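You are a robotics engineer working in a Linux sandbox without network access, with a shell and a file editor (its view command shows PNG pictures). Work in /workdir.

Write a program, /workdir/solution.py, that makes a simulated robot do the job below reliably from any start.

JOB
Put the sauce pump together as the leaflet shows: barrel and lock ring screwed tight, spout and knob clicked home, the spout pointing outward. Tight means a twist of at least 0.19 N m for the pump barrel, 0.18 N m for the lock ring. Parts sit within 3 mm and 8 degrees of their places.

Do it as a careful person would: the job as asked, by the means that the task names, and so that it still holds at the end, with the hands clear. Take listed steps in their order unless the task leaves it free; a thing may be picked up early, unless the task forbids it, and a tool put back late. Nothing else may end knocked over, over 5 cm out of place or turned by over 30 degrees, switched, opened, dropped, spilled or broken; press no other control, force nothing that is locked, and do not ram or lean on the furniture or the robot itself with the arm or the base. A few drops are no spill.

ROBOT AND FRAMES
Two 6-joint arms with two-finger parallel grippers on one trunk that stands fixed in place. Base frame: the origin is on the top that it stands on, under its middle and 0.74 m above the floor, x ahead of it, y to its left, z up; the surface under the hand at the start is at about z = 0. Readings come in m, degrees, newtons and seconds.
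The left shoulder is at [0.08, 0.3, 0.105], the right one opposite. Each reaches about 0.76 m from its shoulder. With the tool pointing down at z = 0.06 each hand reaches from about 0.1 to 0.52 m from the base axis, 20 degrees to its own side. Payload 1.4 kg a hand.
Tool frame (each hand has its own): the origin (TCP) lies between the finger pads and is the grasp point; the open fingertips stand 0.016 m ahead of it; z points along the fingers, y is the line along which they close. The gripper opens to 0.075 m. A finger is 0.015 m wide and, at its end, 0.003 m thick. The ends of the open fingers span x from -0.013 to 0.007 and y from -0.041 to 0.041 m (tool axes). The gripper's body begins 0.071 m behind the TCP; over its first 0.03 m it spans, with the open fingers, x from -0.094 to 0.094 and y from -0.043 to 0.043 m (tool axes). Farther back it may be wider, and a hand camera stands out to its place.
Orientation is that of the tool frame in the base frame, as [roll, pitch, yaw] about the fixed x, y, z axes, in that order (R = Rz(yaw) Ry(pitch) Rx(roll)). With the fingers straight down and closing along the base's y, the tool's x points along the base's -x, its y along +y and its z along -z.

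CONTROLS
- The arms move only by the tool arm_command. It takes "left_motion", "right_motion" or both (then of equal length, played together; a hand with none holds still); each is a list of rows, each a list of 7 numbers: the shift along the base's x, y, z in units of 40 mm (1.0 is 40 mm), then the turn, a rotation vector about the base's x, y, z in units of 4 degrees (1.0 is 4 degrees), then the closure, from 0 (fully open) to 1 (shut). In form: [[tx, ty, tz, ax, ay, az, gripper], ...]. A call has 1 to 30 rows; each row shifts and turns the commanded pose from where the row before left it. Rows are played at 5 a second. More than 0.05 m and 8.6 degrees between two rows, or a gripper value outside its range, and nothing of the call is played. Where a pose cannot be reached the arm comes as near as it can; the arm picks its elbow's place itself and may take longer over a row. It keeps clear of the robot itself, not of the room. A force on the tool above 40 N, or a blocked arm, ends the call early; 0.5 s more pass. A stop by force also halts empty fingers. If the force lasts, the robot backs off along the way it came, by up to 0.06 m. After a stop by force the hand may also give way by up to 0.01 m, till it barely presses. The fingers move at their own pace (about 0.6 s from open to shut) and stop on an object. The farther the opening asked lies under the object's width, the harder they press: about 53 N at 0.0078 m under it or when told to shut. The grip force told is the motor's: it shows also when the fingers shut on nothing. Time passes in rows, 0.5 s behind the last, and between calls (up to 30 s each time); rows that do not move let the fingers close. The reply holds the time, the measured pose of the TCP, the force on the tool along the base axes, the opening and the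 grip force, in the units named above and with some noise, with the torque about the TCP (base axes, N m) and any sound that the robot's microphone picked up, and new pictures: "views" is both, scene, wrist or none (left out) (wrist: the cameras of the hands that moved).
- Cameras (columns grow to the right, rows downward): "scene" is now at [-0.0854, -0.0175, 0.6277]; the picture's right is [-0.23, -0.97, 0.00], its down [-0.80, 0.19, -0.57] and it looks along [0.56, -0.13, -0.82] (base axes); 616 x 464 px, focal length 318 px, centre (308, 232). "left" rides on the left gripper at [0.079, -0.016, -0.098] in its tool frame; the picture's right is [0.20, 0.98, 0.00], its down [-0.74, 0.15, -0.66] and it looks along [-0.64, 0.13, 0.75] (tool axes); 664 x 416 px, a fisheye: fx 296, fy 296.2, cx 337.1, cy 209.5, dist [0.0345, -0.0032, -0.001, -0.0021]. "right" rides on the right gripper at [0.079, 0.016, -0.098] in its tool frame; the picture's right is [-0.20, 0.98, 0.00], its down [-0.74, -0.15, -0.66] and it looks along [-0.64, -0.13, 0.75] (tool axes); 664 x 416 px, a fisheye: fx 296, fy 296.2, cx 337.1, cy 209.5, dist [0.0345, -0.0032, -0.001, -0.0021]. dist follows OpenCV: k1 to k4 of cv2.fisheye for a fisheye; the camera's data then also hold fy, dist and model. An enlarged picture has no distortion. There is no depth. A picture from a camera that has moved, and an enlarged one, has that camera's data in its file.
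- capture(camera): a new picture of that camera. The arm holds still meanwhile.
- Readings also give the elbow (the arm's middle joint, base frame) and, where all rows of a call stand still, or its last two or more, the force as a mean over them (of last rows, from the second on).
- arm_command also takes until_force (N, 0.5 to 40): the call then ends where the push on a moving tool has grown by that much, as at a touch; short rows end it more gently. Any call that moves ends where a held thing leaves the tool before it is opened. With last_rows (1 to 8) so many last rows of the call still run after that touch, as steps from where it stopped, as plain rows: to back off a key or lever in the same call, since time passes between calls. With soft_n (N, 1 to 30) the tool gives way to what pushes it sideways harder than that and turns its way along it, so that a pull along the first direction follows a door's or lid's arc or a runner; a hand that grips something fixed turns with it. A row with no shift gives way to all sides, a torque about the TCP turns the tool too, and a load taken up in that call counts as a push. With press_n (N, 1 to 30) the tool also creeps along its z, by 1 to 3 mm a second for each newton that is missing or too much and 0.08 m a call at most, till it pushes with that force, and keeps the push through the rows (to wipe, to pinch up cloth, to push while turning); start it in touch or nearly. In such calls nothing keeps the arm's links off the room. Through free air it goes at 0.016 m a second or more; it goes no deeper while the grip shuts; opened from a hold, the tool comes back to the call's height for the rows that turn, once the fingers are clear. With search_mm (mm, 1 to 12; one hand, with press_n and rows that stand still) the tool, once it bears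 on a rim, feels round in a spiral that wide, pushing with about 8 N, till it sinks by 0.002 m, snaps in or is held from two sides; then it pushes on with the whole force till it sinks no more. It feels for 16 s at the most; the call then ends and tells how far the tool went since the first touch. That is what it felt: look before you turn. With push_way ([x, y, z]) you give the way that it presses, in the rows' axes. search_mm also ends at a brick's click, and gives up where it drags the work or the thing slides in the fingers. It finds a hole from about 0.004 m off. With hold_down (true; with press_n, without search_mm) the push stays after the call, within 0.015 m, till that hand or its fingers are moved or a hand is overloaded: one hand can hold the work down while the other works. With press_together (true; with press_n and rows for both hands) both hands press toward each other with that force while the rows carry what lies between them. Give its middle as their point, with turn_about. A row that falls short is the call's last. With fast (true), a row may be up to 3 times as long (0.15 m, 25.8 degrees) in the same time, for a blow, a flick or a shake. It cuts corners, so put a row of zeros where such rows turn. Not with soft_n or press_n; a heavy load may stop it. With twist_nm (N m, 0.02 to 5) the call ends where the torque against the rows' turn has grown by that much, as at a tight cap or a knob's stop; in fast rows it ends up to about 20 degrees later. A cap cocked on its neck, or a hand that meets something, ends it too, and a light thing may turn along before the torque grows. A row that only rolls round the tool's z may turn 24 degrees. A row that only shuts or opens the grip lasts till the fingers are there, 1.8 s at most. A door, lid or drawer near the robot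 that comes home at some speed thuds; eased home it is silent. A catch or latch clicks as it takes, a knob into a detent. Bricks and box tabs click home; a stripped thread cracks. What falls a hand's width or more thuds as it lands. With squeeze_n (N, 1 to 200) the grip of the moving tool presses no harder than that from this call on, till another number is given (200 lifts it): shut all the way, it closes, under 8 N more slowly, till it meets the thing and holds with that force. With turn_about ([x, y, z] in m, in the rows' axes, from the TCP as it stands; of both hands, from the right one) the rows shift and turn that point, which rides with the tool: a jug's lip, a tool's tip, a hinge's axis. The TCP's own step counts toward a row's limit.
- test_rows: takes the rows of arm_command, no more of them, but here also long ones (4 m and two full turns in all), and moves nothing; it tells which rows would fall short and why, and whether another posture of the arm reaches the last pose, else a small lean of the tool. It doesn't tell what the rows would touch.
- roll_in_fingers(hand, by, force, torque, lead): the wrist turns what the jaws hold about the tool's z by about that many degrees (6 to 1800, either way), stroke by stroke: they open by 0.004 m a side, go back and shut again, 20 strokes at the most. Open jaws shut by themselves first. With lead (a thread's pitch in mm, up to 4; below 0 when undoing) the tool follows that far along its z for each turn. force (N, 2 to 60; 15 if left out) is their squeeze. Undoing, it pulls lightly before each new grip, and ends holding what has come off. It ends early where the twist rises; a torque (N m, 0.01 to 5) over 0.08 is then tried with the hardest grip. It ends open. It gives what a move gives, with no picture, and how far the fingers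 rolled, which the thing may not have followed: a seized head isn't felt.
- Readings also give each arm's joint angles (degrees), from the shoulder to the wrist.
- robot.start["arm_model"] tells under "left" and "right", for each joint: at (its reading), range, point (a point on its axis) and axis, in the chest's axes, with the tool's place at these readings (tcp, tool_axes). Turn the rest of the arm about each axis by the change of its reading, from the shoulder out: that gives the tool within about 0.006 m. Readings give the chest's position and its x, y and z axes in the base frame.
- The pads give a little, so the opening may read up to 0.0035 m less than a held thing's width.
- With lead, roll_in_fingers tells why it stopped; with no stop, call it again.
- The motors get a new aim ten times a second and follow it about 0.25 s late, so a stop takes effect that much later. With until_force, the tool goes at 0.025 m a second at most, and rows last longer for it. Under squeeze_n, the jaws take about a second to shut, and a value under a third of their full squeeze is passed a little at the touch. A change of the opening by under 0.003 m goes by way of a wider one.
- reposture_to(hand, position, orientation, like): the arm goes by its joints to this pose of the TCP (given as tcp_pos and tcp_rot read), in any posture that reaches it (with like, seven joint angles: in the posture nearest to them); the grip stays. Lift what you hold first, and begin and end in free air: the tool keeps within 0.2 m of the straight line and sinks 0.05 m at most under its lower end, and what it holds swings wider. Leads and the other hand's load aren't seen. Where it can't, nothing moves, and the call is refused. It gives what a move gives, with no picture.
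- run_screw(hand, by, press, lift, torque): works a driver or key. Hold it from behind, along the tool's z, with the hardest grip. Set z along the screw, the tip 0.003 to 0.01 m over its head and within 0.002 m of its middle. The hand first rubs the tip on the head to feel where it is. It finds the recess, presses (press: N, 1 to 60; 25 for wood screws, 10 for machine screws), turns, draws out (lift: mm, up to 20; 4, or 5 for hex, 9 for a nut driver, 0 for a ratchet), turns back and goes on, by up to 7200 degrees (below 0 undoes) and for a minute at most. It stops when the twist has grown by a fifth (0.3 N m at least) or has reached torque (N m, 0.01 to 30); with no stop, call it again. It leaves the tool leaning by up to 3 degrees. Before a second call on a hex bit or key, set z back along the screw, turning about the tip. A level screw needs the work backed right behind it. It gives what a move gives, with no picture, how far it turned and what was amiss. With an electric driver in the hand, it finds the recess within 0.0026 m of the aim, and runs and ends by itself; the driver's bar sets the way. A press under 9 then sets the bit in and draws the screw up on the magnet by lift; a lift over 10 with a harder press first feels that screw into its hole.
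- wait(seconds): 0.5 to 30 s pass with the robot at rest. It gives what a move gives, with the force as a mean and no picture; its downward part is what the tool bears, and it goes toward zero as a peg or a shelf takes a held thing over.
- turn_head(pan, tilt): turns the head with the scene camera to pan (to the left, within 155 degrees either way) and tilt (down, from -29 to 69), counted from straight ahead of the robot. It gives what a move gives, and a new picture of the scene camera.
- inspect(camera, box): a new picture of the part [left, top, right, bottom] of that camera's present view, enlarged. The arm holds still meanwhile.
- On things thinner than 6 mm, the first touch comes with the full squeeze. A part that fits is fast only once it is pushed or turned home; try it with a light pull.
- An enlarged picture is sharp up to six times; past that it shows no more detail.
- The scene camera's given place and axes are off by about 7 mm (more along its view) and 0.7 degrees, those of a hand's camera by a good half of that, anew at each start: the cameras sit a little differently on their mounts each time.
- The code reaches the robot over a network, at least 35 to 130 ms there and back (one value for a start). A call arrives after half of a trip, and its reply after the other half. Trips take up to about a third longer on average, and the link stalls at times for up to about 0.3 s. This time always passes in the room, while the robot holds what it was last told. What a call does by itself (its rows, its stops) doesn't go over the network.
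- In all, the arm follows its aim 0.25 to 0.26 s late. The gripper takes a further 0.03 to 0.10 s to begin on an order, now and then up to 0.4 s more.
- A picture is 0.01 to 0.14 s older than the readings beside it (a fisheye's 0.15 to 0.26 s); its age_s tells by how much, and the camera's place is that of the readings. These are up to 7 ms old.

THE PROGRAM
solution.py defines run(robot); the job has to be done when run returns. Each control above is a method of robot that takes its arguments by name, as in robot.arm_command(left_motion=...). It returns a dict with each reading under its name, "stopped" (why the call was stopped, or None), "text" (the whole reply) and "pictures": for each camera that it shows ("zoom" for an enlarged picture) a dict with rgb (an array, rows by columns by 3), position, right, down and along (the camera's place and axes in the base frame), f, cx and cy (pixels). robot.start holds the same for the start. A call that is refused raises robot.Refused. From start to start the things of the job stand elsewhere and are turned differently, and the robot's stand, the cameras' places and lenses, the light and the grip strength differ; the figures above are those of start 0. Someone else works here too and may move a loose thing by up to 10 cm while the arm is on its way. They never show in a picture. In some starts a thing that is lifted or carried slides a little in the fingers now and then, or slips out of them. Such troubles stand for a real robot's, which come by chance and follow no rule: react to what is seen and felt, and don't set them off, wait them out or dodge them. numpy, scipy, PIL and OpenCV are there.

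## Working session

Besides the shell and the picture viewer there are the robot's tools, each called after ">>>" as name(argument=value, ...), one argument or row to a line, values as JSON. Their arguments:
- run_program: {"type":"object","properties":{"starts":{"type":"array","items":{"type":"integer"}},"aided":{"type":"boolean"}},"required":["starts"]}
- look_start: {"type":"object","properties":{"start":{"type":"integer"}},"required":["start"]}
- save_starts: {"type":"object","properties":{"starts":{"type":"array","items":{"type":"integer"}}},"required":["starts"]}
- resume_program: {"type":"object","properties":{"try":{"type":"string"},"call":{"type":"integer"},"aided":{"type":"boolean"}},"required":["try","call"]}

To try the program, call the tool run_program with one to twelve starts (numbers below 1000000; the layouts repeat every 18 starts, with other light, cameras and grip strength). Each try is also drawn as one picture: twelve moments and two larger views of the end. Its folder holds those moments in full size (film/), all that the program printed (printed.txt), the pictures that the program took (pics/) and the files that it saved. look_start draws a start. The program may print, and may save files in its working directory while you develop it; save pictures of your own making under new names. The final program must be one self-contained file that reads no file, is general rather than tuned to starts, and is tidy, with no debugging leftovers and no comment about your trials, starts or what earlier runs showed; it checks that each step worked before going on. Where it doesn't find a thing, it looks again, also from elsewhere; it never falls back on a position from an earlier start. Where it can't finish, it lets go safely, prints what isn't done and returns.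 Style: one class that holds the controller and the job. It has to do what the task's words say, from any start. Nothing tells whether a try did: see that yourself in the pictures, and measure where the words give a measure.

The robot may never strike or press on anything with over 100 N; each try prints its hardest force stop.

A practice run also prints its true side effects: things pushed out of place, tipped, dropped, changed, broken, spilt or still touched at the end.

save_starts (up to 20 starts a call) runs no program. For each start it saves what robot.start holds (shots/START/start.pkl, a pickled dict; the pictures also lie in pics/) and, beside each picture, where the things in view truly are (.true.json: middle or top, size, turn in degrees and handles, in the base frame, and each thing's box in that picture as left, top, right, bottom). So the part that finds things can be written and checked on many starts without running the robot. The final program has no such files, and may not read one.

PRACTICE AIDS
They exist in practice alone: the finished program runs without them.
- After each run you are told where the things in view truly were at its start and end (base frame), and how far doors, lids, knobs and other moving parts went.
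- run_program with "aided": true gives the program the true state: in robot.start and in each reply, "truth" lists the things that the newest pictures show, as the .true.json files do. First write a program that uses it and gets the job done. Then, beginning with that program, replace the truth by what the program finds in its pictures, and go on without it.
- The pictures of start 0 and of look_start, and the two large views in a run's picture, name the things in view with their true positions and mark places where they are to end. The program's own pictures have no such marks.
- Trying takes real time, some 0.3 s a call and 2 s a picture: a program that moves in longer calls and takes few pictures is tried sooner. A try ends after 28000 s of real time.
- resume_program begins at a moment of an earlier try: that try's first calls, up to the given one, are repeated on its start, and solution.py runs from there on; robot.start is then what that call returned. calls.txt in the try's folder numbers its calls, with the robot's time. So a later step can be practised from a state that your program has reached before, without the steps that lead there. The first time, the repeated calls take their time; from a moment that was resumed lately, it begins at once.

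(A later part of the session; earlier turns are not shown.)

```bash
cd /workdir && cat src/90_job.py; cat dev/rig.py
```

```text
    # ------------------------------------------------------------ the job

    def choose_site(self):
        """The place for the pump that takes the least clearing, and to which the spout can be brought."""
        def effort(site):
            blockers = [name for name, T in self.parts.items() if name not in ("foot", *self.fitted) and hinders(name, T, site)]
            fixed = "stand" in blockers or "spout" in blockers or awkwardness(site) > 1.1
            shift, turn = gap(site, self.parts["foot"])
            return 100 * fixed + len(blockers) + 0.7 * (shift > 0) + (turn / np.pi) ** 2 + 0.8 * awkwardness(site)

        takes = self.approaches("spout", self.parts["spout"], pick_lift("spout"), self.surroundings)
        for site in sorted(SITES + [self.parts["foot"]], key=effort):
            obstacles = np.vstack([self.surroundings, apply(site, built_before("spout"))])
            if best_way(takes, self.approaches("spout", site @ in_line("spout", SEATS["spout"].let_go), seat_lift("spout"), obstacles)):
                return site
        raise Trouble("there is no place to build the pump")

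    def lay_foot(self):
        """Clears a place for the pump and stands the foot there. Once the barrel is in, the pump stays where it is."""
        for name in SEARCH_ORDER:
            if name not in self.parts:
                self.search(name)
        self.site = self.parts["foot"] if "barrel" in self.fitted else self.choose_site()
        stays = self.site is self.parts["foot"]
        due, *later = [name for name in SEATS if name not in self.fitted] or [None]
        for name in later if stays else [due, *later]:
            if name != "spout" and hinders(name, self.parts[name], self.site):
                self.set_aside(name)
        if not stays:
            self.parts = {name: T for name, T in self.parts.items() if name == "foot" or name not in self.fitted}
            self.set_down(*self.fetch("foot", self.site, pick_lift("foot")))
        self.site, self.fitted["foot"] = self.parts["foot"], np.eye(4)
        self.place_pump(self.site)
        self.see_pump()

    def lies_inside(self, name):
        """Looks into a bore to see whether a ball or the spring lies in it; if not, it counts as lost."""
        for _ in range(3):
            mouth, T = self.at_seat(name, SEATS[name].entry)[:3, 3], self.parts[name]
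            picture = self.look_at(mouth, 0.03, (0.052, -0.016, 0.04))
            inside = picture is None or (coils_show(picture, T, self.hiding(INNER_PARTS)) if name == "spring"
                                         else port_is_covered(picture, T, mouth[2] - T[2, 3]))
            self.see_pump()
            if inside:
                return True
        self.lose(name)
        return False

    def find_on_pump(self, picture, name):
        """Looks for a part at all heights over its seat. It is a misfit there, unless it rests on its thread."""
        def possible(T):
            miss = (T - self.at_seat(name, seat.home))[:3, 3]
            return miss[2] > -3 * MM and (name != "second collar" or norm(miss[:2]) < 2.5 * MM)

        seat, spread = SEATS[name], (1.2 * MM, 1.2 * MM, 2 * MM, 3 * DEG, 3 * DEG, 0 if is_round(name) else 6 * DEG)
        fits = [self.fit_widely(picture, name, self.at_seat(name, height), spread) for height in range(seat.home, seat.clear + 1, 8)]
        T, score = max((fit for fit in fits if possible(fit[0])), key=lambda fit: fit[1], default=(None, 0.0))
        if plain(name, score) and name in SCREWED_PARTS and T[2, 3] < (seat.let_go + 2) * MM and lean(T) < 6 * DEG:
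            self.parts[name], self.fitted[name] = T, in_line(name, T[2, 3] / MM)
        elif plain(name, score):
            self.parts[name], self.misfit = T, name

    def sits_right(self, name):
        """Looks whether a part sits as noted; if not, it counts as lost unless it is seen elsewhere on the pump."""
        if name in INNER_PARTS:
            return self.lies_inside(name)
        spread = (0.3 * MM, 0.3 * MM, 2 * MM, DEG, DEG, 0 if is_round(name) else 2 * DEG)
        height, picture = self.fitted[name][2, 3] / MM, self.see_pump()
        for look in range(3):
            if look:
                picture = self.look_at(self.parts[name][:3, 3], 0.05, (0, 0, 0.09)) or picture
                self.fit_pump(picture, self.parts[name][:3, 3], (MM, MM, 0.3 * MM, 0.1 * DEG, 0.1 * DEG, 0.3 * DEG))
            T, score = self.fit_widely(picture, name, self.parts[name], spread)
            shift, turn = gap(T, self.at_seat(name, height))
            if score > (0.35 if name in SCREWED_PARTS else 0.52) and shift < 2.5 * MM and (lean(T) if is_round(name) else turn) < 6 * DEG:
                return True
        if name in SNAPPED_PARTS and "snap" in self.sounds:
            return True
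        self.lose(name)
        self.find_on_pump(picture, name)
        return False

    def install(self, name):
        """Fits a part and checks it. One that was lost near its seat may have dropped into it."""
        if name not in self.parts and norm(self.last_seen[name] - spot_under(name, self.at_seat(name, 0))) < 0.06:
            if name in INNER_PARTS:
                self.note_fitted(name)
                self.lies_inside(name)
            else:
                self.find_on_pump(self.see_pump(), name)
        if self.setbacks:
            self.lay_foot()
        if name not in self.fitted:
            self.insert(name)
        if name in SCREWED_PARTS:
            self.screw(name)
        if not self.sits_right(name):
            raise Trouble(f"the {name} does not sit right")

    def clear_hands(self):
        """Puts back what a hand holds, lets go of all else and parks the arms."""
        for hand in SIDE:
            if self.load[hand]:
                self.withdraw(hand)
                self.set_down(hand, self.load[hand].source)
            elif not self.opening[hand]:
                self.set_opening(hand, self.width(hand) + 0.012)
            self.withdraw(hand)
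        for hand in SIDE:
            self.park(hand)

    def start_over(self):
        """Clears the hands and looks at the whole bench anew."""
        self.clear_hands()
        if self.spots is not None:
            picture = mosaic(*self.tiles())
            if self.fitted:
                self.find_pump(picture)
            self.take_stock(picture)
        if self.fitted:
            self.see_pump()

    def persist(self, step, *arguments):
        """Does a step, starting over after trouble; tells whether it worked."""
        for self.setbacks in range(TRIES):
            try:
                if self.setbacks:
                    self.start_over()
                step(*arguments)
                return True
            except Exception as trouble:
                print(f"Trouble: {trouble}.")
        return False

    def assemble(self):
        steps = [("finding the parts", self.survey)] + [(f"calibrating the {hand} arm", self.calibrate, hand) for hand in SIDE]
        steps += [("looking over the bench", self.start_over), ("placing the foot", self.lay_foot)]
        steps += [(f"fitting the {name}", self.install, name) for name in SEATS]
        while steps and self.persist(*steps[0][1:]):
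            steps.pop(0)
        undone = [step[0] for step in steps] + ([] if self.persist(self.clear_hands) else ["clearing the hands"])
        print(f"Not done: {', '.join(undone)}." if undone else "The pump is put together.")


def run(robot):
    PumpAssembler(robot).assemble()
"""dev only: logging, checkpoints and resuming"""
import sys,os,time,glob,pickle,traceback
sys.path[:0]=['/workdir','/workdir/dev']
import pump
from pump import *
from harness import Logged,rundir
np.set_printoptions(precision=2,suppress=True,linewidth=220)
P=PumpAssembler
TEST_TIGHT=False
def overlay(p,shape,T,size=360,label=''):
    eye=p['pose'][:3,3];u=project(p,apply(T,outline(shape,apply(inverse(T),eye))[0]))
    h,w=p['rgb'].shape[:2];v=u.clip(0,[w,h]);c=(v.max(0)+v.min(0))/2;k=max(np.ptp(v,axis=0).max()*0.7,20)
    a=size/2/k;M=np.array([[a,0,size/2-(c[0]-.5)*a-.5],[0,a,size/2-(c[1]-.5)*a-.5]])
    im=cv2.warpAffine(p['rgb'],M,(size,size),flags=cv2.INTER_CUBIC).clip(0,255).astype(np.uint8)
    for v in (u-c)*a+size/2-.5: cv2.circle(im,tuple(int(x*16) for x in np.clip(v,-99,999)),14,(0,255,255),-1,cv2.LINE_AA,4)
    cv2.putText(im,label,(3,14),0,.45,(255,255,0),1,cv2.LINE_AA)
    return im
class Rig(P):
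    def __init__(s,robot,resume=None):
        s.robot=Logged(robot);P.__init__(s,s.robot);s.out=open('log.txt','w');s.skip=0;s.step=0;s.notes=[];s.quiet=False;s.poses={}
        if resume:
            d=rundir(resume[0],resume[2] if len(resume)>2 else '*')
            n,state,lens=pickle.load(open(f'{d}/cp_{resume[1]}.pkl','rb'))
            s.__dict__.update(state);s.robot.n=n;s.skip,s.step=s.step,0
            drift=max(norm(np.array(robot.start[h+'_tcp_pos'])-s.state[h+'_tcp_pos']) for h in SIDE)
            s.state=robot.start;s.robot.start=dict(robot.start,pictures=lens);print('resumed at',n,'drift',drift)
    def say(s,*a): print(f'[{s.robot.n}]',*a,file=s.out,flush=True)
    def checkpoint(s,name):
        st={k:v for k,v in s.__dict__.items() if k not in('robot','out','poses','seen')};st['state']={k:v for k,v in s.state.items() if k!='pictures'}
        lens={c:dict(p,rgb=np.zeros(np.shape(p['rgb'])[:2],bool)) for c,p in s.robot.start['pictures'].items()}
        pickle.dump((s.robot.n,st,lens),open(f'cp_{name}.pkl','wb'));s.say(f'## checkpoint {name} clock {s.state["clock"]} cpu {time.process_time():.0f}')
    def persist(s,step,*a):
        if s.step>=s.skip:
            s.checkpoint('_'.join([step.__name__,*a]).replace('install_','').replace(' ','_'))
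            def logged(*a):
                try: step(*a)
                except Trouble as t:
                    s.say('TROUBLE',t,[f.name for f in traceback.extract_tb(t.__traceback__)][1:]);raise
                except Exception: s.say('CRASH');traceback.print_exc(file=sys.stdout);traceback.print_exc(file=s.out);raise
            ok=P.persist(s,logged,*a)
        else: ok=True
        s.step+=1;return ok
    def call(s,name,**k):
        r=P.call(s,name,**k)
        if r.get('pictures') and 'truth' in r: s.seen=r['truth']
        if r.get('stopped') or r.get('heard') or 'search_mm' in k:
            s.say('   !',{a:b for a,b in k.items() if 'motion' not in a},[l[:150] for l in r['text'].split('\n') if not l.startswith(('left_','right_','clock','chest','head','truth'))])
        return r
    def picture(s,camera,box=None):
        p=P.picture(s,camera,box);p['n']=s.robot.n
        s.poses[s.robot.n]=dict(pose=p['pose'],parts=dict(s.parts),fitted=dict(s.fitted),site=s.site,load=dict(s.load),tools={h:s.tool(h) for h in SIDE},widths={h:s.width(h) for h in SIDE})
        return p
    def show(s,h,label=''):
        st=s.state;s.say(label,f'p {s.tool(h)[:3,3]*1e3} F {st.get(h+"_mean force",st[h+"_force"])} M {st[h+"_moment"]} w {st[h+"_width"]*1e3:.1f}')
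    def report(s,picture,name,T,U,sc):
        s.say(f'  fit {name} {sc:.2f} at {U[:3,3]*1e3} d {(U-T)[:3,3]*1e3} w {rotation_vector(U[:3,:3]@T[:3,:3].T)/DEG}')
        cv2.imwrite(f'fit_{s.robot.n:04d}_{name.replace(" ","_")}.jpg',overlay(picture,SHAPES[name],U,label=f'{s.robot.n} {name} {sc:.2f}')[...,::-1])
    def fit(s,picture,name,T,spread,pivot=None):
        U,sc=P.fit(s,picture,name,T,spread,pivot)
        if not s.quiet: s.report(picture,name,T,U,sc)
        return U,sc
    def fit_widely(s,picture,name,T,*a):
        s.quiet=True;U,sc=P.fit_widely(s,picture,name,T,*a);s.quiet=False;s.report(picture,name,T,U,sc);return U,sc
    def fit_pump(s,picture,focus,spread):
        real=pump.locate
        def spy(picture,solids,T,*a):
            U,sc=real(picture,solids,T,*a)
            s.say(f'  pump {sc:.2f} at {U[:3,3]*1e3} {heading(U)/DEG:.1f} d {(apply(U@inverse(T),focus)-focus)*1e3} w {rotation_vector(U[:3,:3]@T[:3,:3].T)/DEG}')
            im=picture['rgb'].clip(0,255).astype(np.uint8)[...,::-1].copy()
            dots=[(seen_outline(picture,solids,U,s.hiding(s.fitted))[0],(255,255,0))]+[(seen_outline(picture,SHAPES[l.name],s.held(h),s.hiding([l.name]))[0],(0,255,0)) for h,l in s.load.items() if l]
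            for pts,c in dots:
                for v in project(picture,pts)-.5: cv2.circle(im,tuple(int(x*16) for x in v),14,c,-1,cv2.LINE_AA,4)
            cv2.putText(im,f'{s.robot.n} {sc:.2f}',(3,18),0,.6,(0,255,255),1,cv2.LINE_AA);cv2.imwrite(f'pump_{s.robot.n:04d}.jpg',im)
            return U,sc
        pump.locate=spy
        try: return P.fit_pump(s,picture,focus,spread)
        finally: pump.locate=real
    def find(s,picture,name,spots):
        real=pump.find_resting
        def spy(*a):
            t=time.process_time();T,sc=real(*a);s.say(f'  find {name}{" fallen" if len(a)>4 else ""} {sc:.2f}','' if T is None else f'{T[:2,3]*1e3} {heading(footing(T))/DEG:.0f} {time.process_time()-t:.1f}s')
            if len(a)>4 and T is not None: cv2.imwrite(f'fallen_{s.robot.n:04d}_{name.replace(" ","_")}.jpg',overlay(picture,SHAPES[name],T,label=f'{s.robot.n} {name} {sc:.2f}')[...,::-1])
            return T,sc
        pump.find_resting=spy
        try: return P.find(s,picture,name,spots)
        finally: pump.find_resting=real
    def pick(s,h,n,a):
        s.say(f'PICK {n} {h} tilt {180-lean(a.tool)/DEG:.0f} merit {a.merit:.1f} at {a.place[:2,3]*1e3}');P.pick(s,h,n,a)
    def hover_load(s,h,a):
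        s.say(f'BRING merit {a.merit:.1f} to {a.place[:3,3]*1e3} q {joints_for(s.arms[h],a.tool)/DEG}');P.hover_load(s,h,a)
    def set_down(s,h,a):
        s.say(f'SETDOWN merit {a.merit:.1f} to {a.place[:3,3]*1e3} tilt {180-lean(a.tool)/DEG:.0f} q {joints_for(s.arms[h],a.tool)/DEG}');P.set_down(s,h,a)
    def lower(s,h,route,force,feel):
        n=s.load[h].name;s.say(f'  aligned {(s.held(h)-route[0])[:3,3]*1e3} lean {lean(s.held(h))/DEG:.1f}');ok=P.lower(s,h,route,force,feel)
        s.show(h,f'LOWER {n} {ok} {(s.held(h)-route[-1])[:3,3]*1e3} {s.sounds}');return ok
    def turn(s,h,axis,angle,step,**o):
        t=P.turn(s,h,axis,angle,step,**o)
        if o: s.show(h,f'STROKE {h} {t/DEG:.0f} of {angle/DEG:.0f} tilt {180-lean(s.tool(h))/DEG:.0f}')
        return t
    def rel(s,n):
        t={x['name']:x for x in getattr(s,'seen',[])};k={'ring':'lock ring','barrel':'pump barrel'}[n]
        return f"rel {(t[k]['yaw']-t['valve foot']['yaw'])%360} foot {t['valve foot']['yaw']}" if k in t and 'valve foot' in t else '?'
    def regrip(s,h,n,turn,tilt):
        P.regrip(s,h,n,turn,tilt);s.say(f'  REGRIP height {s.fitted[n][2,3]*1e3:.1f} {s.rel(n)}');s.last=(h,turn,tilt)
    def screw(s,n):
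        P.screw(s,n)
        if not TEST_TIGHT: return
        h,turn,tilt=s.last;s.regrip(h,n,turn,tilt);axis=s.parts[n][:3,3]
        s.play(h,[],rest=4,press_n=30,push_way=DOWN);s.turn(h,axis,-45*DEG,2*DEG,press_n=30,push_way=DOWN,twist_nm=0.52)
        s.set_opening(h,GRIPS[n].width*MM+SCREW_SPARE);s.withdraw(h);s.view_work(h,axis,s.pump_points());s.say('  AFTER',s.rel(n));s.fitted[n]=in_line(n,SEATS[n].home)
    def insert(s,n):
        if n in INNER_PARTS and TEST_TIGHT: s.look_at(s.at_seat(n,SEATS[n].entry)[:3,3],0.03,(0.06,-0.016,0.04))
        P.insert(s,n)
    def look_at(s,spot,radius,aim):
        p=P.look_at(s,spot,radius,aim);s.say(f'  LOOK {spot*1e3} {radius}',None if p is None else f'from {(p["pose"][:3,3]-spot)*1e3}');return p
    def sits_right(s,n):
        try: ok=P.sits_right(s,n);s.say('  SITS',n,ok);return ok
        finally: s.truth({'ring':'lock','second collar':'collar'}.get(n,n),'foot')
    def start_over(s):
        try: P.start_over(s)
        except Trouble as t: s.say('TROUBLE in start_over',t,[f.name for f in traceback.extract_tb(t.__traceback__)][1:]);raise
        except Exception: s.say('CRASH');traceback.print_exc(file=sys.stdout);traceback.print_exc(file=s.out);raise
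    def truth(s,*names):
        if 'truth' not in s.state: return
        s.picture('scene')
        s.say('  T:',' | '.join(f"{t['name']} {np.array(t['centre'])*1e3} y{t['yaw']} t{t['tilt']} z{np.array(t['foot_top_z'])*1e3}" for t in s.state.get('truth',[]) if any(n in t['name'] for n in names)))
def guarded(job,f=P.assemble):
    try: f(job)
    except Exception: traceback.print_exc(file=sys.stdout);traceback.print_exc(file=job.out)
    job.checkpoint('end');job.robot.extra=job.poses;job.robot.save();print('calls',job.robot.n,'clock',job.state['clock'],'cpu',round(time.process_time()))
```

```bash
cd /workdir && ls runs | tail -8; grep -n "DROP\|TROUBLE\|PICK spout\|SETDOWN\|find spout\|fit spout\|fit stand" runs/041_start211/log.txt | sed -n 1,200p | cut -c1-190 | grep -n "" | sed -n 1,5p; awk -F'[][]' '$2>=735 && $2<=860' runs/041_start211/log.txt | cut -c1-220 | head -90
```

```text
040_start204
040_start205
041_start206
041_start207
041_start208
041_start209
041_start210
041_start211
1:1:[0] PLAN DROP {'knob', 'spout', 'barrel', 'plunger'}
2:5:[18]   fit spout 0.73 at [ 377.98 -211.31    3.98] d [ 0.13  0.14 -0.02] w [-0.11  0.1  -0.25]
3:6:[18]   fit spout 0.68 at [ 379.83 -212.11    4.  ] d [ 0.1  -0.04 -0.  ] w [-0.5   0.34  2.69]
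4:23:[109]   fit spout 0.74 at [ 377.97 -211.31    3.98] d [ 0.11  0.12 -0.02] w [-0.12  0.11 -0.31]
5:24:[109]   fit spout 0.69 at [ 379.83 -212.1     4.  ] d [ 0.1  -0.05 -0.  ] w [-0.52  0.35  2.86]
[748]   find stand 0.80 [ 379.12 -211.66] -10 1.2s
[748]   fit spout 0.74 at [ 378.47 -211.49    4.03] d [ 0.33 -0.01  0.03] w [-0.34  0.45  0.35]
[748]   fit spout 0.67 at [ 380.06 -212.23    4.  ] d [ 0.05 -0.13 -0.  ] w [-0.9   0.5   3.08]
[748]   find knob 0.79 [157.2   18.43] 0 0.9s
[748]   find ring 0.57 [426.83 -87.1 ] 0 3.2s
[748]   find collar 0.83 [ 222.62 -310.71] 0 1.1s
[748]   find second collar 0.79 [ 431.09 -316.7 ] -0 1.1s
[749]   pump 0.73 at [280.33  -3.17   0.  ] 88.1 d [ 0.1  -0.08  0.  ] w [-0.    0.    0.03]
[749]   fit plunger 0.69 at [280.34  -3.24  66.  ] d [ 0.01 -0.07 -0.  ] w [ 0.13  0.21 -0.  ]
[749]   fit lid 0.89 at [280.32  -3.29  93.95] d [-0.01 -0.12 -0.05] w [-0.02  0.06 -0.05]
[750]   pump 0.73 at [280.34  -3.15   0.  ] 88.1 d [0.01 0.02 0.  ] w [-0.    0.    0.05]
[750]   fit plunger 0.69 at [280.35  -3.24  66.  ] d [ 0.   -0.08 -0.  ] w [ 0.13  0.21 -0.  ]
[750]   fit lid 0.89 at [280.32  -3.29  93.95] d [-0.02 -0.14 -0.05] w [-0.02  0.06 -0.05]
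[750] PICK spout right tilt 28 merit 2.3 at [ 378.47 -211.49]
[755]   fit spout 0.73 at [ 378.19 -210.5     4.03] d [-0.28  0.99  0.  ] w [ 0.   -0.    0.16]
[762]   fit spout 0.51 at [ 395.11 -215.38   66.31] d [16.66 -4.78  5.47] w [ -3.23 -11.45   0.09]
[762] BRING merit 2.2 to [282.23  54.82  32.  ] q [ 53.66  13.95  87.35  51.01 -18.11 -22.77]
[765]   fit spout 0.76 at [293.11  67.91 109.9 ] d [ 0.2  -3.02  0.23] w [-1.67 -0.12 -0.02]
[765]   pump 0.31 at [279.06  -3.96   0.09] 88.6 d [-1.65 -0.83  0.11] w [0.02 0.05 0.45]
[765]   pump 0.37 at [279.89  -3.65   0.  ] 89.5 d [-1.88 -0.47  0.  ] w [-0.    0.    1.41]
[765]   pump 0.27 at [279.96  -3.68   0.  ] 74.4 d [-1.69 -0.49  0.  ] w [-0.   0.   1.3]
[765]   pump 0.30 at [280.02  -3.71   0.  ] 99.5 d [ 3.34 -0.8  -0.  ] w [-0.   -0.   -3.64]
[765] TROUBLE the pump is not where it was ['install', 'insert', 'insert', 'put_in', 'align', '<lambda>', 'sight_seat', 'fit_pump', 'fit_pump']
[765] SETDOWN merit 2.3 to [ 378.19 -210.5     4.03] tilt 28 q [ 17.98  -2.04 111.58  44.58  11.93  32.71]
[768]   fit spout 0.64 at [292.08  60.21 114.06] d [-0.45 -7.26  4.47] w [-5.46 -0.02 -0.06]
[770]   fit spout 0.71 at [292.35  64.57 114.38] d [0.42 4.74 0.22] w [ 2.45 -0.22  0.03]
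[770]   fit stand 0.00 at [ 379.12 -211.66    0.  ] d [0. 0. 0.] w [0. 0. 0.]
[771]    ! {'until_force': 15} ["right joints allow a turn about the tool's z of: [120.0, -110.0]", "stopped in row 18 (right hand): the force on the tool changed by as much as was asked; the commanded pose now lies on t
[777]   fit spout 0.61 at [ 380.49 -210.17   26.53] d [ 2.18  1.96 -8.83] w [ 1.19 -1.28  0.26]
[777]   fit stand 0.02 at [ 379.17 -211.43   -0.  ] d [ 0.05  0.22 -0.  ] w [-0.  0. -0.]
[781]   fit spout 0.65 at [ 379.7  -211.48   35.87] d [ 0.08 -0.02 -0.19] w [0.02 0.01 0.  ]
[781]   fit stand -0.01 at [ 379.14 -211.54   -0.  ] d [ 0.02  0.11 -0.  ] w [-0.  0. -0.]
[784]   aligned [-0.08 -0.11 -0.19] lean 2.5
[786] LOWER spout True [ 1.78  1.19 -1.11]  p [ 380.74 -210.12  105.95] F [-0.02, -0.54, 0.17] M [-0.01, 0.02, 0.01] w 16.9
[789]   fit spout 0.08 at [ 389.45 -220.7     4.03] d [ 11.27 -10.2    0.  ] w [ 0.   0.  -1.7]
[789] TROUBLE in start_over the spout does not rest where it was put ['start_over', 'clear_hands', 'set_down', 'set_down']
[804]   find stand 0.49 [ 313.35 -146.74] -103 1.3s
[804]   fit spout -0.05 at [ 313.33 -145.56    3.96] d [-0.25  0.2  -0.04] w [ -0.01   0.05 -13.66]
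[804]   fit spout -0.01 at [ 314.23 -146.22    3.99] d [-0.03  0.1  -0.01] w [-0.01 -0.01 -3.86]
[804]   find spout fallen 0.58 [ 365.06 -215.83] -37 45.6s
[804]   find knob 0.79 [157.2   18.43] 0 0.7s
[804]   find ring 0.57 [426.83 -87.11] 0 2.6s
[804]   find collar 0.83 [ 222.63 -310.73] 0 0.8s
[804]   find second collar 0.80 [ 431.08 -316.79] -0 0.8s
[805]   pump 0.72 at [280.5   -3.46   0.  ] 86.8 d [ 0.1 -0.1 -0. ] w [-0.    0.    0.01]
[805]   fit plunger 0.70 at [280.49  -3.48  65.99] d [-0.01 -0.02 -0.01] w [ 0.07  0.14 -0.  ]
[805]   fit lid 0.89 at [280.48  -3.68  93.96] d [-0.02 -0.23 -0.04] w [-0.03  0.06 -0.01]
[806]   pump 0.73 at [280.5   -3.36   0.  ] 86.8 d [-0.    0.09 -0.  ] w [0.   0.   0.01]
[806]   fit plunger 0.69 at [280.48  -3.43  65.98] d [-0.02 -0.07 -0.02] w [ 0.09  0.19 -0.  ]
[806]   fit lid 0.89 at [280.5   -3.59  93.95] d [-0.   -0.23 -0.05] w [-0.05  0.07 -0.03]
[806] PICK spout right tilt 15 merit 1.4 at [ 365.06 -215.83]
[811]   fit spout 0.77 at [ 364.04 -215.81    9.77] d [-1.02  0.02  0.02] w [-0.23  0.15  0.14]
[818]   fit spout 0.65 at [ 363.83 -215.39   63.53] d [-0.99  0.77 -1.17] w [-0.76 -1.06 -0.  ]
[818] SETDOWN merit 2.2 to [ 189.18 -183.56    9.75] tilt 15 q [ 67.88  11.04 120.8   59.29   5.88 -22.21]
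[821]   fit spout 0.81 at [ 189.76 -182.82   67.92] d [ 0.25 -0.22 -0.13] w [-0.13  0.    0.2 ]
[827]   fit spout 0.82 at [ 194.66 -183.17    9.38] d [ 5.48  0.38 -0.37] w [-0.33 -2.74  0.27]
[827] PICK spout left tilt 32 merit 0.7 at [ 194.66 -183.17]
[834]   fit spout 0.71 at [ 190.39 -180.35    9.28] d [-4.27  2.82 -0.1 ] w [ 0.16  0.17 -0.25]
[842]   fit spout 0.53 at [ 192.44 -182.1    64.02] d [ 0.94 -2.32 -0.77] w [0.69 3.46 0.31]
[842] SETDOWN merit -0.8 to [ 312.62 -146.05    4.  ] tilt 59 q [-39.49  58.36  53.57  73.52  58.36 -92.78]
[845]   fit spout 0.72 at [ 312.87 -144.61   59.05] d [ 0.75  0.01 -0.11] w [ 0.1  -0.64  1.1 ]
[847]   fit spout 0.72 at [ 312.79 -144.71   59.05] d [-0.08 -0.09  0.  ] w [-0.04  0.02  0.07]
[847]   fit stand 0.44 at [ 312.46 -152.88   -0.09] d [-0.89 -6.14 -0.09] w [-0.   -0.   -0.14]
[853] TROUBLE something is in the way of the left hand ['install', 'insert', 'insert', 'fetch', 'set_aside', 'carry', 'set_down', 'set_down', 'put_in', 'align', 'reach']
[854] SETDOWN merit 0.7 to [ 190.39 -180.35    9.28] tilt 32 q [-70.06  18.55 110.14  23.49   5.39   7.95]
[857]   fit spout 0.68 at [ 190.44 -182.37   66.68] d [-0.04  0.04  0.12] w [-0.05  0.03 -0.04]
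```

```bash
cd /workdir && cat dev/shot.py dev/calls.py; ls runs/041_start211 | head -20; ls runs/041_start211/pics | head; python3 dev/calls.py 41 211 750 772 | cut -c1-250 | head -40; grep -n "DROP spout" -B12 -A12 runs/041_start211/log.txt | cut -c1-200 | head -40
```

```text
"""dev: the last whole scene pictures (or a call's picture) of some tries side by side: run/start[/call] ..."""
import sys;sys.path[:0]=['/workdir','/workdir/dev']
from harness import *
import cv2
ims=[]
for a in sys.argv[1:]:
    k=list(map(int,a.split('/')));L=load(*k[:2])
    es=[e for e in L['log'] if e['reply']['pictures'] and (e['n']==k[2] if len(k)>2 else e['name']=='capture' and e['args']['camera']=='scene')]
    im=cv2.imread(es[-1]['file'])
    if len(k)==2: im=cv2.resize(im[90:330,140:460],None,fx=2,fy=2,interpolation=cv2.INTER_CUBIC)
    im=cv2.resize(im,(640,int(640*im.shape[0]/im.shape[1])));im=np.pad(im,((0,max(0,484-len(im))),(0,0),(0,0)))[:484]
    cv2.putText(im,a,(5,18),0,.6,(0,255,255),1,cv2.LINE_AA);ims.append(im)
ims+=[0*ims[0]]*(len(ims)%2)
cv2.imwrite('/workdir/tmp/a.png',np.vstack([np.hstack(ims[i:i+2]) for i in range(0,len(ims),2)]))
import sys
sys.path[:0]=['/workdir','/workdir/dev']
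from pump import *
from harness import *
np.set_printoptions(precision=1,suppress=True,linewidth=220)
run,start,a,b=map(int,sys.argv[1:5]);L=load(run,start)
for e in L['log']:
    if a<=e['n']<=b:
        k=e['args'];h='left' if 'left_motion' in k else 'right' if 'right_motion' in k else None
        if not h: print(e['n'],e['name'],k);continue
        m=np.array(k[h+'_motion']);r=e['reply']
        print(e['n'],h[0],len(m),'rows',m[:,:3].sum(0)*40,m[:,3:6].sum(0)*4,{a:b for a,b in k.items() if 'motion' not in a and a!='push_way'},'t',r['clock'],'p',np.array(r[h+'_tcp_pos'])*1e3,'F',r[h+'_force'],'w',round(r[h+'_width']*1e3,1),'q',r[h+'_joint angles'],str(r['stopped'])[:40])
calls.txt
cp_barrel.pkl
cp_calibrate_left.pkl
cp_calibrate_right.pkl
cp_clear_hands.pkl
cp_end.pkl
cp_gasket.pkl
cp_large_ball.pkl
cp_lay_foot.pkl
cp_lid.pkl
cp_plunger.pkl
cp_small_ball.pkl
cp_spout.pkl
cp_spring.pkl
cp_start_over.pkl
cp_survey.pkl
fallen_0268_barrel.jpg
fallen_0565_plunger.jpg
fallen_0804_spout.jpg
fallen_0879_spout.jpg
000_left.json
000_left.png
000_right.json
000_right.png
000_scene.json
000_scene.png
007_scene.json
007_scene.png
008_scene.json
008_scene.png
750 inspect {'camera': 'scene', 'box': [245, 170, 347, 247]}
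751 r 1 rows [0. 0. 0.] [0. 0. 0.] {} t 1410.6 p [ -29.  -624.7  243.8] F [-0.7, -2.1, 1.4] w 34.0 q [-105.2, 7.9, 0.0, 68.7, 79.7, 90.1, -0.3] None
752 r 30 rows [416.  393.6 -73.9] [-0.8 -5.4 85.5] {} t 1417.6 p [ 390.2 -230.7  169.9] F [0.2, -0.5, 0.2] w 34.0 q [13.7, -1.0, 0.0, 96.9, 58.2, 101.7, 31.5] None
753 r 2 rows [-5.8 21.9 -2.6] [ 0.2 -0.2  2.9] {} t 1418.6 p [ 384.  -210.   167.3] F [-0.7, -1.5, -1.1] w 34.0 q [17.4, -1.5, 0.0, 98.0, 57.4, 101.9, 32.4] None
754 r 1 rows [0. 0. 0.] [0. 0. 0.] {} t 1419.4 p [ 384.  -210.   167.3] F [-1.2, -1.5, 0.2] w 34.0 q [17.4, -1.5, 0.0, 98.0, 57.4, 101.9, 32.4] None
755 inspect {'camera': 'right', 'box': [273, 0, 384, 216]}
756 r 1 rows [-3.1  1.8  0. ] [-0.   0.1  0.2] {} t 1420.6 p [ 381.4 -208.2  167.4] F [1.1, -0.6, 1.0] w 34.0 q [17.8, -2.0, 0.0, 98.5, 57.4, 101.9, 32.6] None
757 r 12 rows [ -0.5   0.6 -57.5] [-0.1  0.1  0.1] {'until_force': 15} t 1423.6 p [ 378.2 -206.3  110.2] F [2.2, 0.8, 0.4] w 34.0 q [18.3, -2.5, 0.0, 111.9, 44.8, 102.0, 33.0] None
758 r 1 rows [ 2.7 -1.3 -0.3] [-0.1 -0.1  0. ] {'until_force': 15} t 1424.4 p [ 380.5 -207.6  110. ] F [-1.9, -0.2, -1.0] w 34.0 q [18.0, -2.0, 0.0, 111.6, 44.7, 101.9, 32.9] None
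759 r 1 rows [0. 0. 0.] [0. 0. 0.] {'squeeze_n': 45} t 1425.5 p [ 380.8 -208.1  109.8] F [-1.6, -0.9, 0.1] w 17.1 q [17.9, -1.8, 0.0, 111.4, 44.8, 101.8, 32.6] None
760 r 2 rows [0. 0. 0.] [0. 0. 0.] {} t 1426.5 p [ 380.8 -208.1  109.9] F [-2.2, -0.7, 0.3] w 17.1 q [17.9, -1.8, 0.0, 111.4, 44.8, 101.9, 32.6] None
761 r 9 rows [-0.2 -0.7 57.4] [-0.  0.  0.] {} t 1428.9 p [ 381.2 -208.3  166.7] F [-1.9, 0.0, -2.6] w 16.9 q [17.8, -1.7, 0.0, 98.3, 57.7, 101.9, 32.5] None
762 inspect {'camera': 'right', 'box': [280, 24, 390, 290]}
763 r 21 rows [-106.4  260.7   45.8] [-6.3  5.7 98.1] {} t 1434.4 p [282.1  62.7 215.4] F [2.4, 3.1, 2.6] w 16.9 q [56.0, 31.2, 0.0, 43.3, 84.5, 77.7, -23.0] None
764 r 2 rows [0. 0. 0.] [0. 0. 0.] {} t 1435.4 p [282.   62.6 215.3] F [2.4, 3.6, 2.7] w 16.9 q [56.0, 31.2, 0.0, 43.3, 84.5, 77.7, -23.0] None
765 inspect {'camera': 'right', 'box': [223, 0, 411, 415]}
766 r 20 rows [  98.9 -270.8  -48. ] [  1.8  -4.9 -98.4] {} t 1439.1 p [281.7  62.3 215. ] F [1.9, 2.6, 1.3] w 16.9 q [56.0, 31.2, 0.0, 43.4, 84.6, 77.7, -23.0] None
767 r 1 rows [0. 0. 0.] [0. 0. 0.] {} t 1439.9 p [281.6  62.3 215. ] F [1.7, 3.1, 1.0] w 16.9 q [56.0, 31.2, 0.0, 43.4, 84.6, 77.7, -23.0] None
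768 inspect {'camera': 'right', 'box': [282, 46, 393, 305]}
769 r 2 rows [0. 0. 0.] [0. 0. 0.] {} t 1441.2 p [281.6  61.9 215.1] F [1.8, 1.7, 0.0] w 16.9 q [56.0, 31.2, 0.0, 43.4, 84.7, 77.6, -23.0] None
770 inspect {'camera': 'right', 'box': [62, 0, 390, 416]}
771 r 30 rows [  49.4 -132.8  -41.5] [ -0.1   2.6 -49.1] {'until_force': 15} t 1445.8 p [314.   23.6 213. ] F [-2.3, -1.8, -0.6] w 16.9 q [46.9, 14.1, 0.0, 71.9, 62.7, 76.6, -4.1] stopped in row 18 (right hand): the forc
772 r 30 rows [  40.  -135.4  -47.4] [ -5.1   6.4 -42.5] {'until_force': 15} t 1452.5 p [ 350.5 -117.9  160.7] F [2.9, 2.0, 0.8] w 17.2 q [29.2, 3.1, 0.0, 94.1, 59.2, 88.6, 17.3] None
294-[711] LOWER lid True [-0.95  0.25  0.65]  p [275.25  -6.4  116.73] F [2.0, 2.5, 1.5] M [-0.03, 0.07, 0.03] w 47.4
295-[716]   pump 0.73 at [280.32  -3.19   0.  ] 88.0 d [-0.04 -0.2  -0.  ] w [-0.    0.   -0.15]
296-[716]   fit plunger 0.69 at [280.32  -3.25  66.  ] d [ 0.   -0.07 -0.  ] w [ 0.12  0.2  -0.  ]
297-[716]   fit lid 0.89 at [280.32  -3.29  93.96] d [ 0.   -0.1  -0.04] w [-0.02  0.05 -0.08]
298-[716]   fit lid 0.89 at [280.39  -3.29  93.85] d [ 0.06  0.   -0.1 ] w [-0.    0.01 -0.01]
299-[716]   SITS lid True
300-[717]   T: valve foot [281.  23.  22.] y88.0 t0 z[ 0. 44.] | lid gasket [281.  -2.  90.] y73.0 t0 z[86. 94.] | pump lid [281.  22. 101.] y88.0 t0 z[ 94. 108.]
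301-[717] ## checkpoint spout clock 1350.9 cpu 313
302-[717] PICK spout right tilt 28 merit 2.8 at [ 378.01 -211.33]
303-[722]   fit spout 0.76 at [ 377.68 -210.85    3.98] d [-0.33  0.48  0.  ] w [ 0.   -0.    0.02]
304-[729]   fit spout 0.71 at [ 376.76 -211.26   60.41] d [ 0.61 -0.85  0.81] w [-0.45 -0.26  0.02]
305-[729] BRING merit 2.8 to [282.3   54.78  32.  ] q [ 53.65  13.94  87.37  50.97 -18.07 -22.68]
306:[730] DROP spout from [ 379.04 -211.16  118.83]
307-[732] TROUBLE the spout slipped out of the fingers ['install', 'insert', 'insert', 'hover_load', 'hover_load', 'hover', 'travel', 'play']
308-[748]   find stand 0.80 [ 379.12 -211.66] -10 1.2s
309-[748]   fit spout 0.74 at [ 378.47 -211.49    4.03] d [ 0.33 -0.01  0.03] w [-0.34  0.45  0.35]
310-[748]   fit spout 0.67 at [ 380.06 -212.23    4.  ] d [ 0.05 -0.13 -0.  ] w [-0.9   0.5   3.08]
311-[748]   find knob 0.79 [157.2   18.43] 0 0.9s
312-[748]   find ring 0.57 [426.83 -87.1 ] 0 3.2s
313-[748]   find collar 0.83 [ 222.62 -310.71] 0 1.1s
314-[748]   find second collar 0.79 [ 431.09 -316.7 ] -0 1.1s
315-[749]   pump 0.73 at [280.33  -3.17   0.  ] 88.1 d [ 0.1  -0.08  0.  ] w [-0.    0.    0.03]
316-[749]   fit plunger 0.69 at [280.34  -3.24  66.  ] d [ 0.01 -0.07 -0.  ] w [ 0.13  0.21 -0.  ]
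317-[749]   fit lid 0.89 at [280.32  -3.29  93.95] d [-0.01 -0.12 -0.05] w [-0.02  0.06 -0.05]
318-[750]   pump 0.73 at [280.34  -3.15   0.  ] 88.1 d [0.01 0.02 0.  ] w [-0.    0.    0.05]
```

```bash
cd /workdir && python3 dev/shot.py 41/211/755 41/211/762 41/211/765 41/211/770
```

```text
(no output)
```

View /workdir/tmp/a.png

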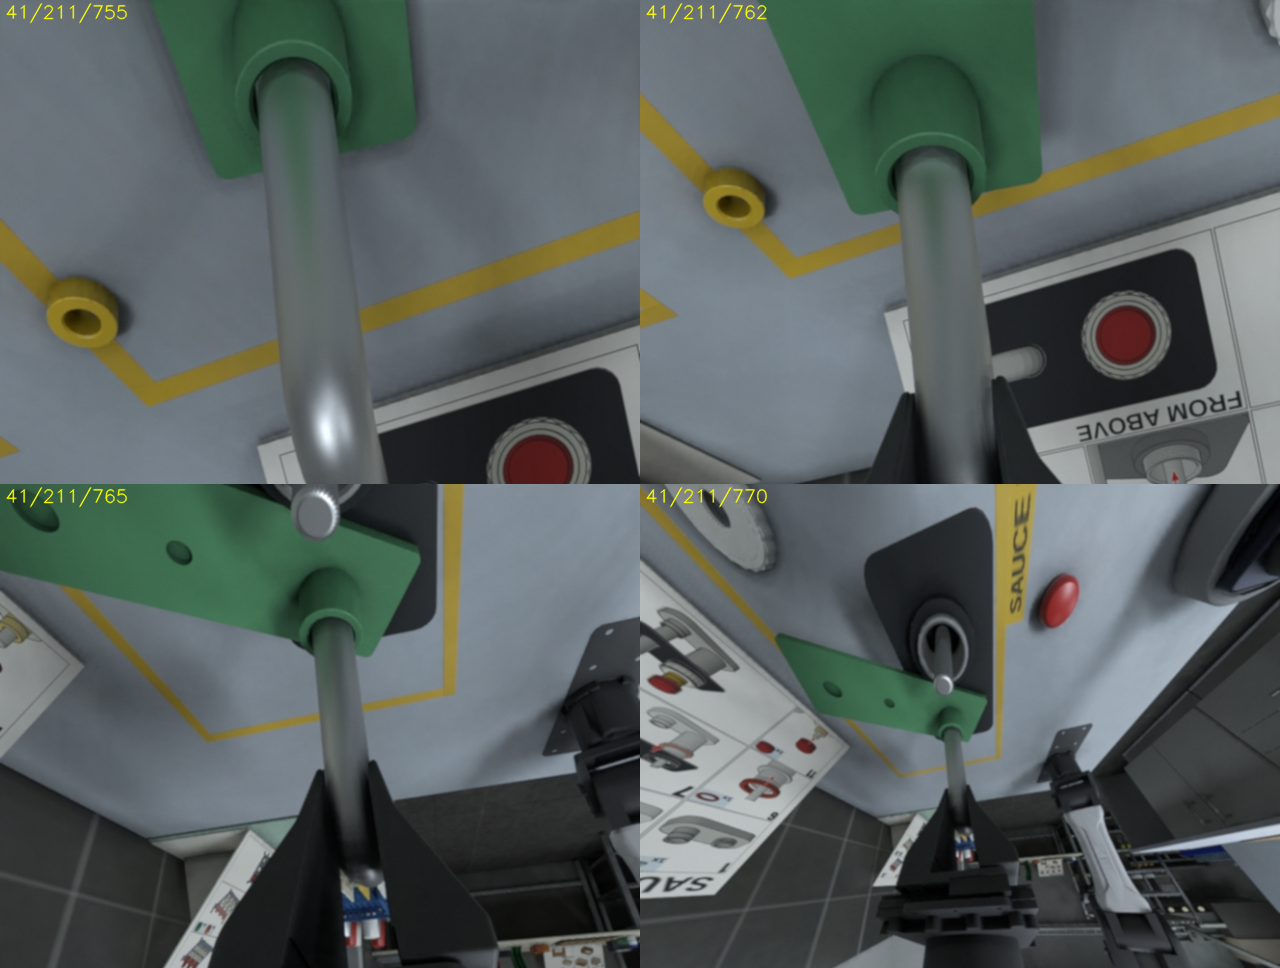

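```bash
cd /workdir && for s in 209 210; do echo == $s; grep -n "DROP spout" runs/041_start$s/log.txt; awk '/DROP spout/{f=1} f' runs/041_start$s/log.txt | grep -v "pump 0\|fit plunger\|fit lid\|find knob\|find ring\|collar" | cut -c1-200 | head -24; done; cat dev/t_find.py
```

```text
== 209
251:[595] DROP spout from [ 360.88 -193.78  136.28]
[595] DROP spout from [ 360.88 -193.78  136.28]
[596]    ! {} ["right joints allow a turn about the tool's z of: [110.0, -130.0]", 'heard: thud, thud']
[597] TROUBLE the spout slipped out of the fingers ['install', 'insert', 'insert', 'hover_load', 'hover_load', 'hover', 'travel', 'play']
[613]   find stand 0.83 [ 373.33 -231.26] -11 1.3s
[613]   fit spout -0.01 at [ 372.35 -231.02    4.  ] d [ 0.    0.05 -0.  ] w [-0.04  0.01  0.06]
[613]   fit spout 0.12 at [ 373.95 -230.58    3.98] d [-0.11  0.   -0.02] w [ 0.02 -0.15  0.34]
[613]   find spout fallen 0.44 [ 226.98 -302.62] 90 47.2s
[619]   LOOK [ 346. -138.    0.] 0.08 from [-37.2   75.02 261.89]
[619]   fit spout 0.25 at [ 371.77 -231.29    4.02] d [-0.58 -0.21  0.02] w [ 0.08 -0.22 -0.01]
[619]   fit spout 0.27 at [ 372.78 -232.46    4.01] d [-0.57 -0.2   0.01] w [ 0.07 -0.1   4.26]
[619]   find spout fallen 0.35 [ 372.34 -185.96] 168 9.4s
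[623]   LOOK [268. -72.   0.] 0.08 from [-23.27 -79.23 260.76]
[623]   fit spout 0.00 at [ 372.35 -231.07    4.  ] d [0. 0. 0.] w [0. 0. 0.]
[623]   fit spout 0.00 at [ 372.35 -231.07    4.  ] d [0. 0. 0.] w [0. 0. 0.]
[623]   find spout fallen 0.37 [230.82  22.13] -90 10.6s
[630]   LOOK [256.  22.   0.] 0.08 from [ 41.54  63.94 251.28]
[630]   fit spout 0.00 at [ 372.35 -231.07    4.  ] d [0. 0. 0.] w [0. 0. 0.]
[630]   fit spout 0.00 at [ 372.35 -231.07    4.  ] d [0. 0. 0.] w [0. 0. 0.]
[630]   find spout fallen 0.46 [203.92  -8.06] 90 10.8s
[633] TROUBLE no hand gets at the spout ['install', 'insert', 'insert', 'fetch', 'unblock']
[646]   find stand 0.83 [ 373.33 -231.27] -11 1.3s
[646]   fit spout -0.01 at [ 372.36 -231.02    4.  ] d [ 0.01  0.06 -0.  ] w [-0.01 -0.   -0.01]
[646]   fit spout 0.12 at [ 374.02 -230.6     3.99] d [-0.05 -0.   -0.01] w [-0.   -0.03  0.18]
[646]   find spout fallen 0.44 [ 226.98 -302.59] 90 45.4s
== 210
310:[725] DROP spout from [332.14  19.51 133.26]
[725] DROP spout from [332.14  19.51 133.26]
[726]    ! {} ["right joints allow a turn about the tool's z of: [120.0, -110.0]", 'heard: thud']
[727] TROUBLE the spout slipped out of the fingers ['install', 'insert', 'insert', 'hover_load', 'hover_load', 'hover', 'travel', 'play']
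[743]   find stand 0.85 [405.19 -65.53] 1 1.3s
[743]   fit spout -0.05 at [403.83 -65.36   3.94] d [-0.36  0.19 -0.06] w [-0.04 -0.15 20.35]
[743]   fit spout 0.05 at [405.25 -66.61   4.05] d [ 0.26 -0.1   0.05] w [ 0.07  0.33 -0.26]
[743]   find spout fallen 0.49 [375.13 -26.58] -179 50.4s
[745] TROUBLE no hand gets at the spout ['install', 'insert', 'insert', 'fetch', 'unblock']
[758]   find stand 0.85 [405.19 -65.53] 1 1.4s
[758]   fit spout -0.08 at [404.04 -65.37   3.98] d [-0.15  0.18 -0.02] w [-0.08 -0.   17.83]
[758]   fit spout 0.03 at [405.36 -66.56   4.06] d [ 0.36 -0.04  0.06] w [0.36 0.5  1.11]
[758]   find spout fallen 0.49 [375.37 -26.57] -179 44.1s
[760] TROUBLE no hand gets at the spout ['install', 'insert', 'insert', 'fetch', 'unblock']
[773]   find stand 0.85 [405.19 -65.54] 1 1.3s
[773]   fit spout -0.15 at [404.15 -65.07   3.98] d [-0.04  0.49 -0.02] w [-0.27  0.    7.45]
[773]   fit spout 0.05 at [405.24 -66.58   4.05] d [ 0.23 -0.05  0.05] w [ 0.17  0.29 -0.35]
[773]   find spout fallen 0.49 [375.05 -26.58] -179 41.5s
[775] TROUBLE no hand gets at the spout ['install', 'insert', 'insert', 'fetch', 'unblock']
[788]   find stand 0.85 [405.19 -65.54] 1 1.4s
[788]   fit spout -0.06 at [403.91 -65.4    3.95] d [-0.28  0.16 -0.05] w [-0.17 -0.09 18.14]
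[788]   fit spout 0.04 at [405.19 -66.58   4.04] d [ 0.19 -0.06  0.04] w [ 0.07  0.23 -0.64]
[788]   find spout fallen 0.48 [375.62 -26.56] -179 42.5s
[790] TROUBLE no hand gets at the spout ['install', 'insert', 'insert', 'fetch', 'unblock']
[803]   find stand 0.85 [405.19 -65.55] 1 2.0s
"""offline: find a lost part in the mosaic taken after call n: run start checkpoint n name"""
import sys,time;sys.path[:0]=['/workdir','/workdir/dev']
import pump
from pump import *
from harness import *
from rig import overlay
np.set_printoptions(precision=1,suppress=True)
run,start,cp,n,name=int(sys.argv[1]),int(sys.argv[2]),sys.argv[3],int(sys.argv[4]),sys.argv[5]
L=load(run,start);st=pickle.load(open(L['dir']+f'/cp_{cp}.pkl','rb'))[1]
es=[e for e in L['log'] if e['n']>n and e['reply']['pictures']];i=next(i for i,e in enumerate(es) if e['name']=='capture' and e['args']['camera']=='scene');es=es[i:i+13]
ps=[dict(picture(L,e),pose=st['scene_camera']) for e in es];m=mosaic(ps[0],ps[1:])
class R: start=es[0]['state'];Refused=KeyError
j=PumpAssembler(R);j.__dict__.update(st);j.state=es[0]['state'];x=L['extra'][es[0]['n']];j.parts=dict(x['parts']);j.fitted=x['fitted']
j.last_seen[name]=np.array(eval(sys.argv[6]))*MM*(1,1,0)
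real=pump.find_resting;ims=[]
def spy(*a):
    t=time.process_time();T,sc=real(*a);print(len(a[2]),len(a)>4,round(sc,2),None if T is None else (T[:3,3]*1e3,round(heading(footing(T))/DEG),round(lean(T)/DEG)),round(time.process_time()-t,1))
    if T is not None: ims.append(overlay(m,SHAPES[name],T))
    return T,sc
pump.find_resting=spy
rc=pump.candidates;al=[]
def spy2(*a):
    r=rc(*a);al.extend(r);return r
pump.candidates=spy2
print(j.find(m,name,j.spots[~j.behind_arms(j.spots)]))
for T,s in sorted(al,key=lambda g:-g[1])[:10]: print(round(s,2),apply(T,UP*top(name)/2)*1e3,round(heading(footing(T))/DEG),round(lean(T)/DEG))
cv2.imwrite('/workdir/tmp/a.png',np.hstack(ims)[...,::-1])
```

```bash
cd /workdir && python3 dev/shot.py 41/209 41/210
```

```text
(no output)
```

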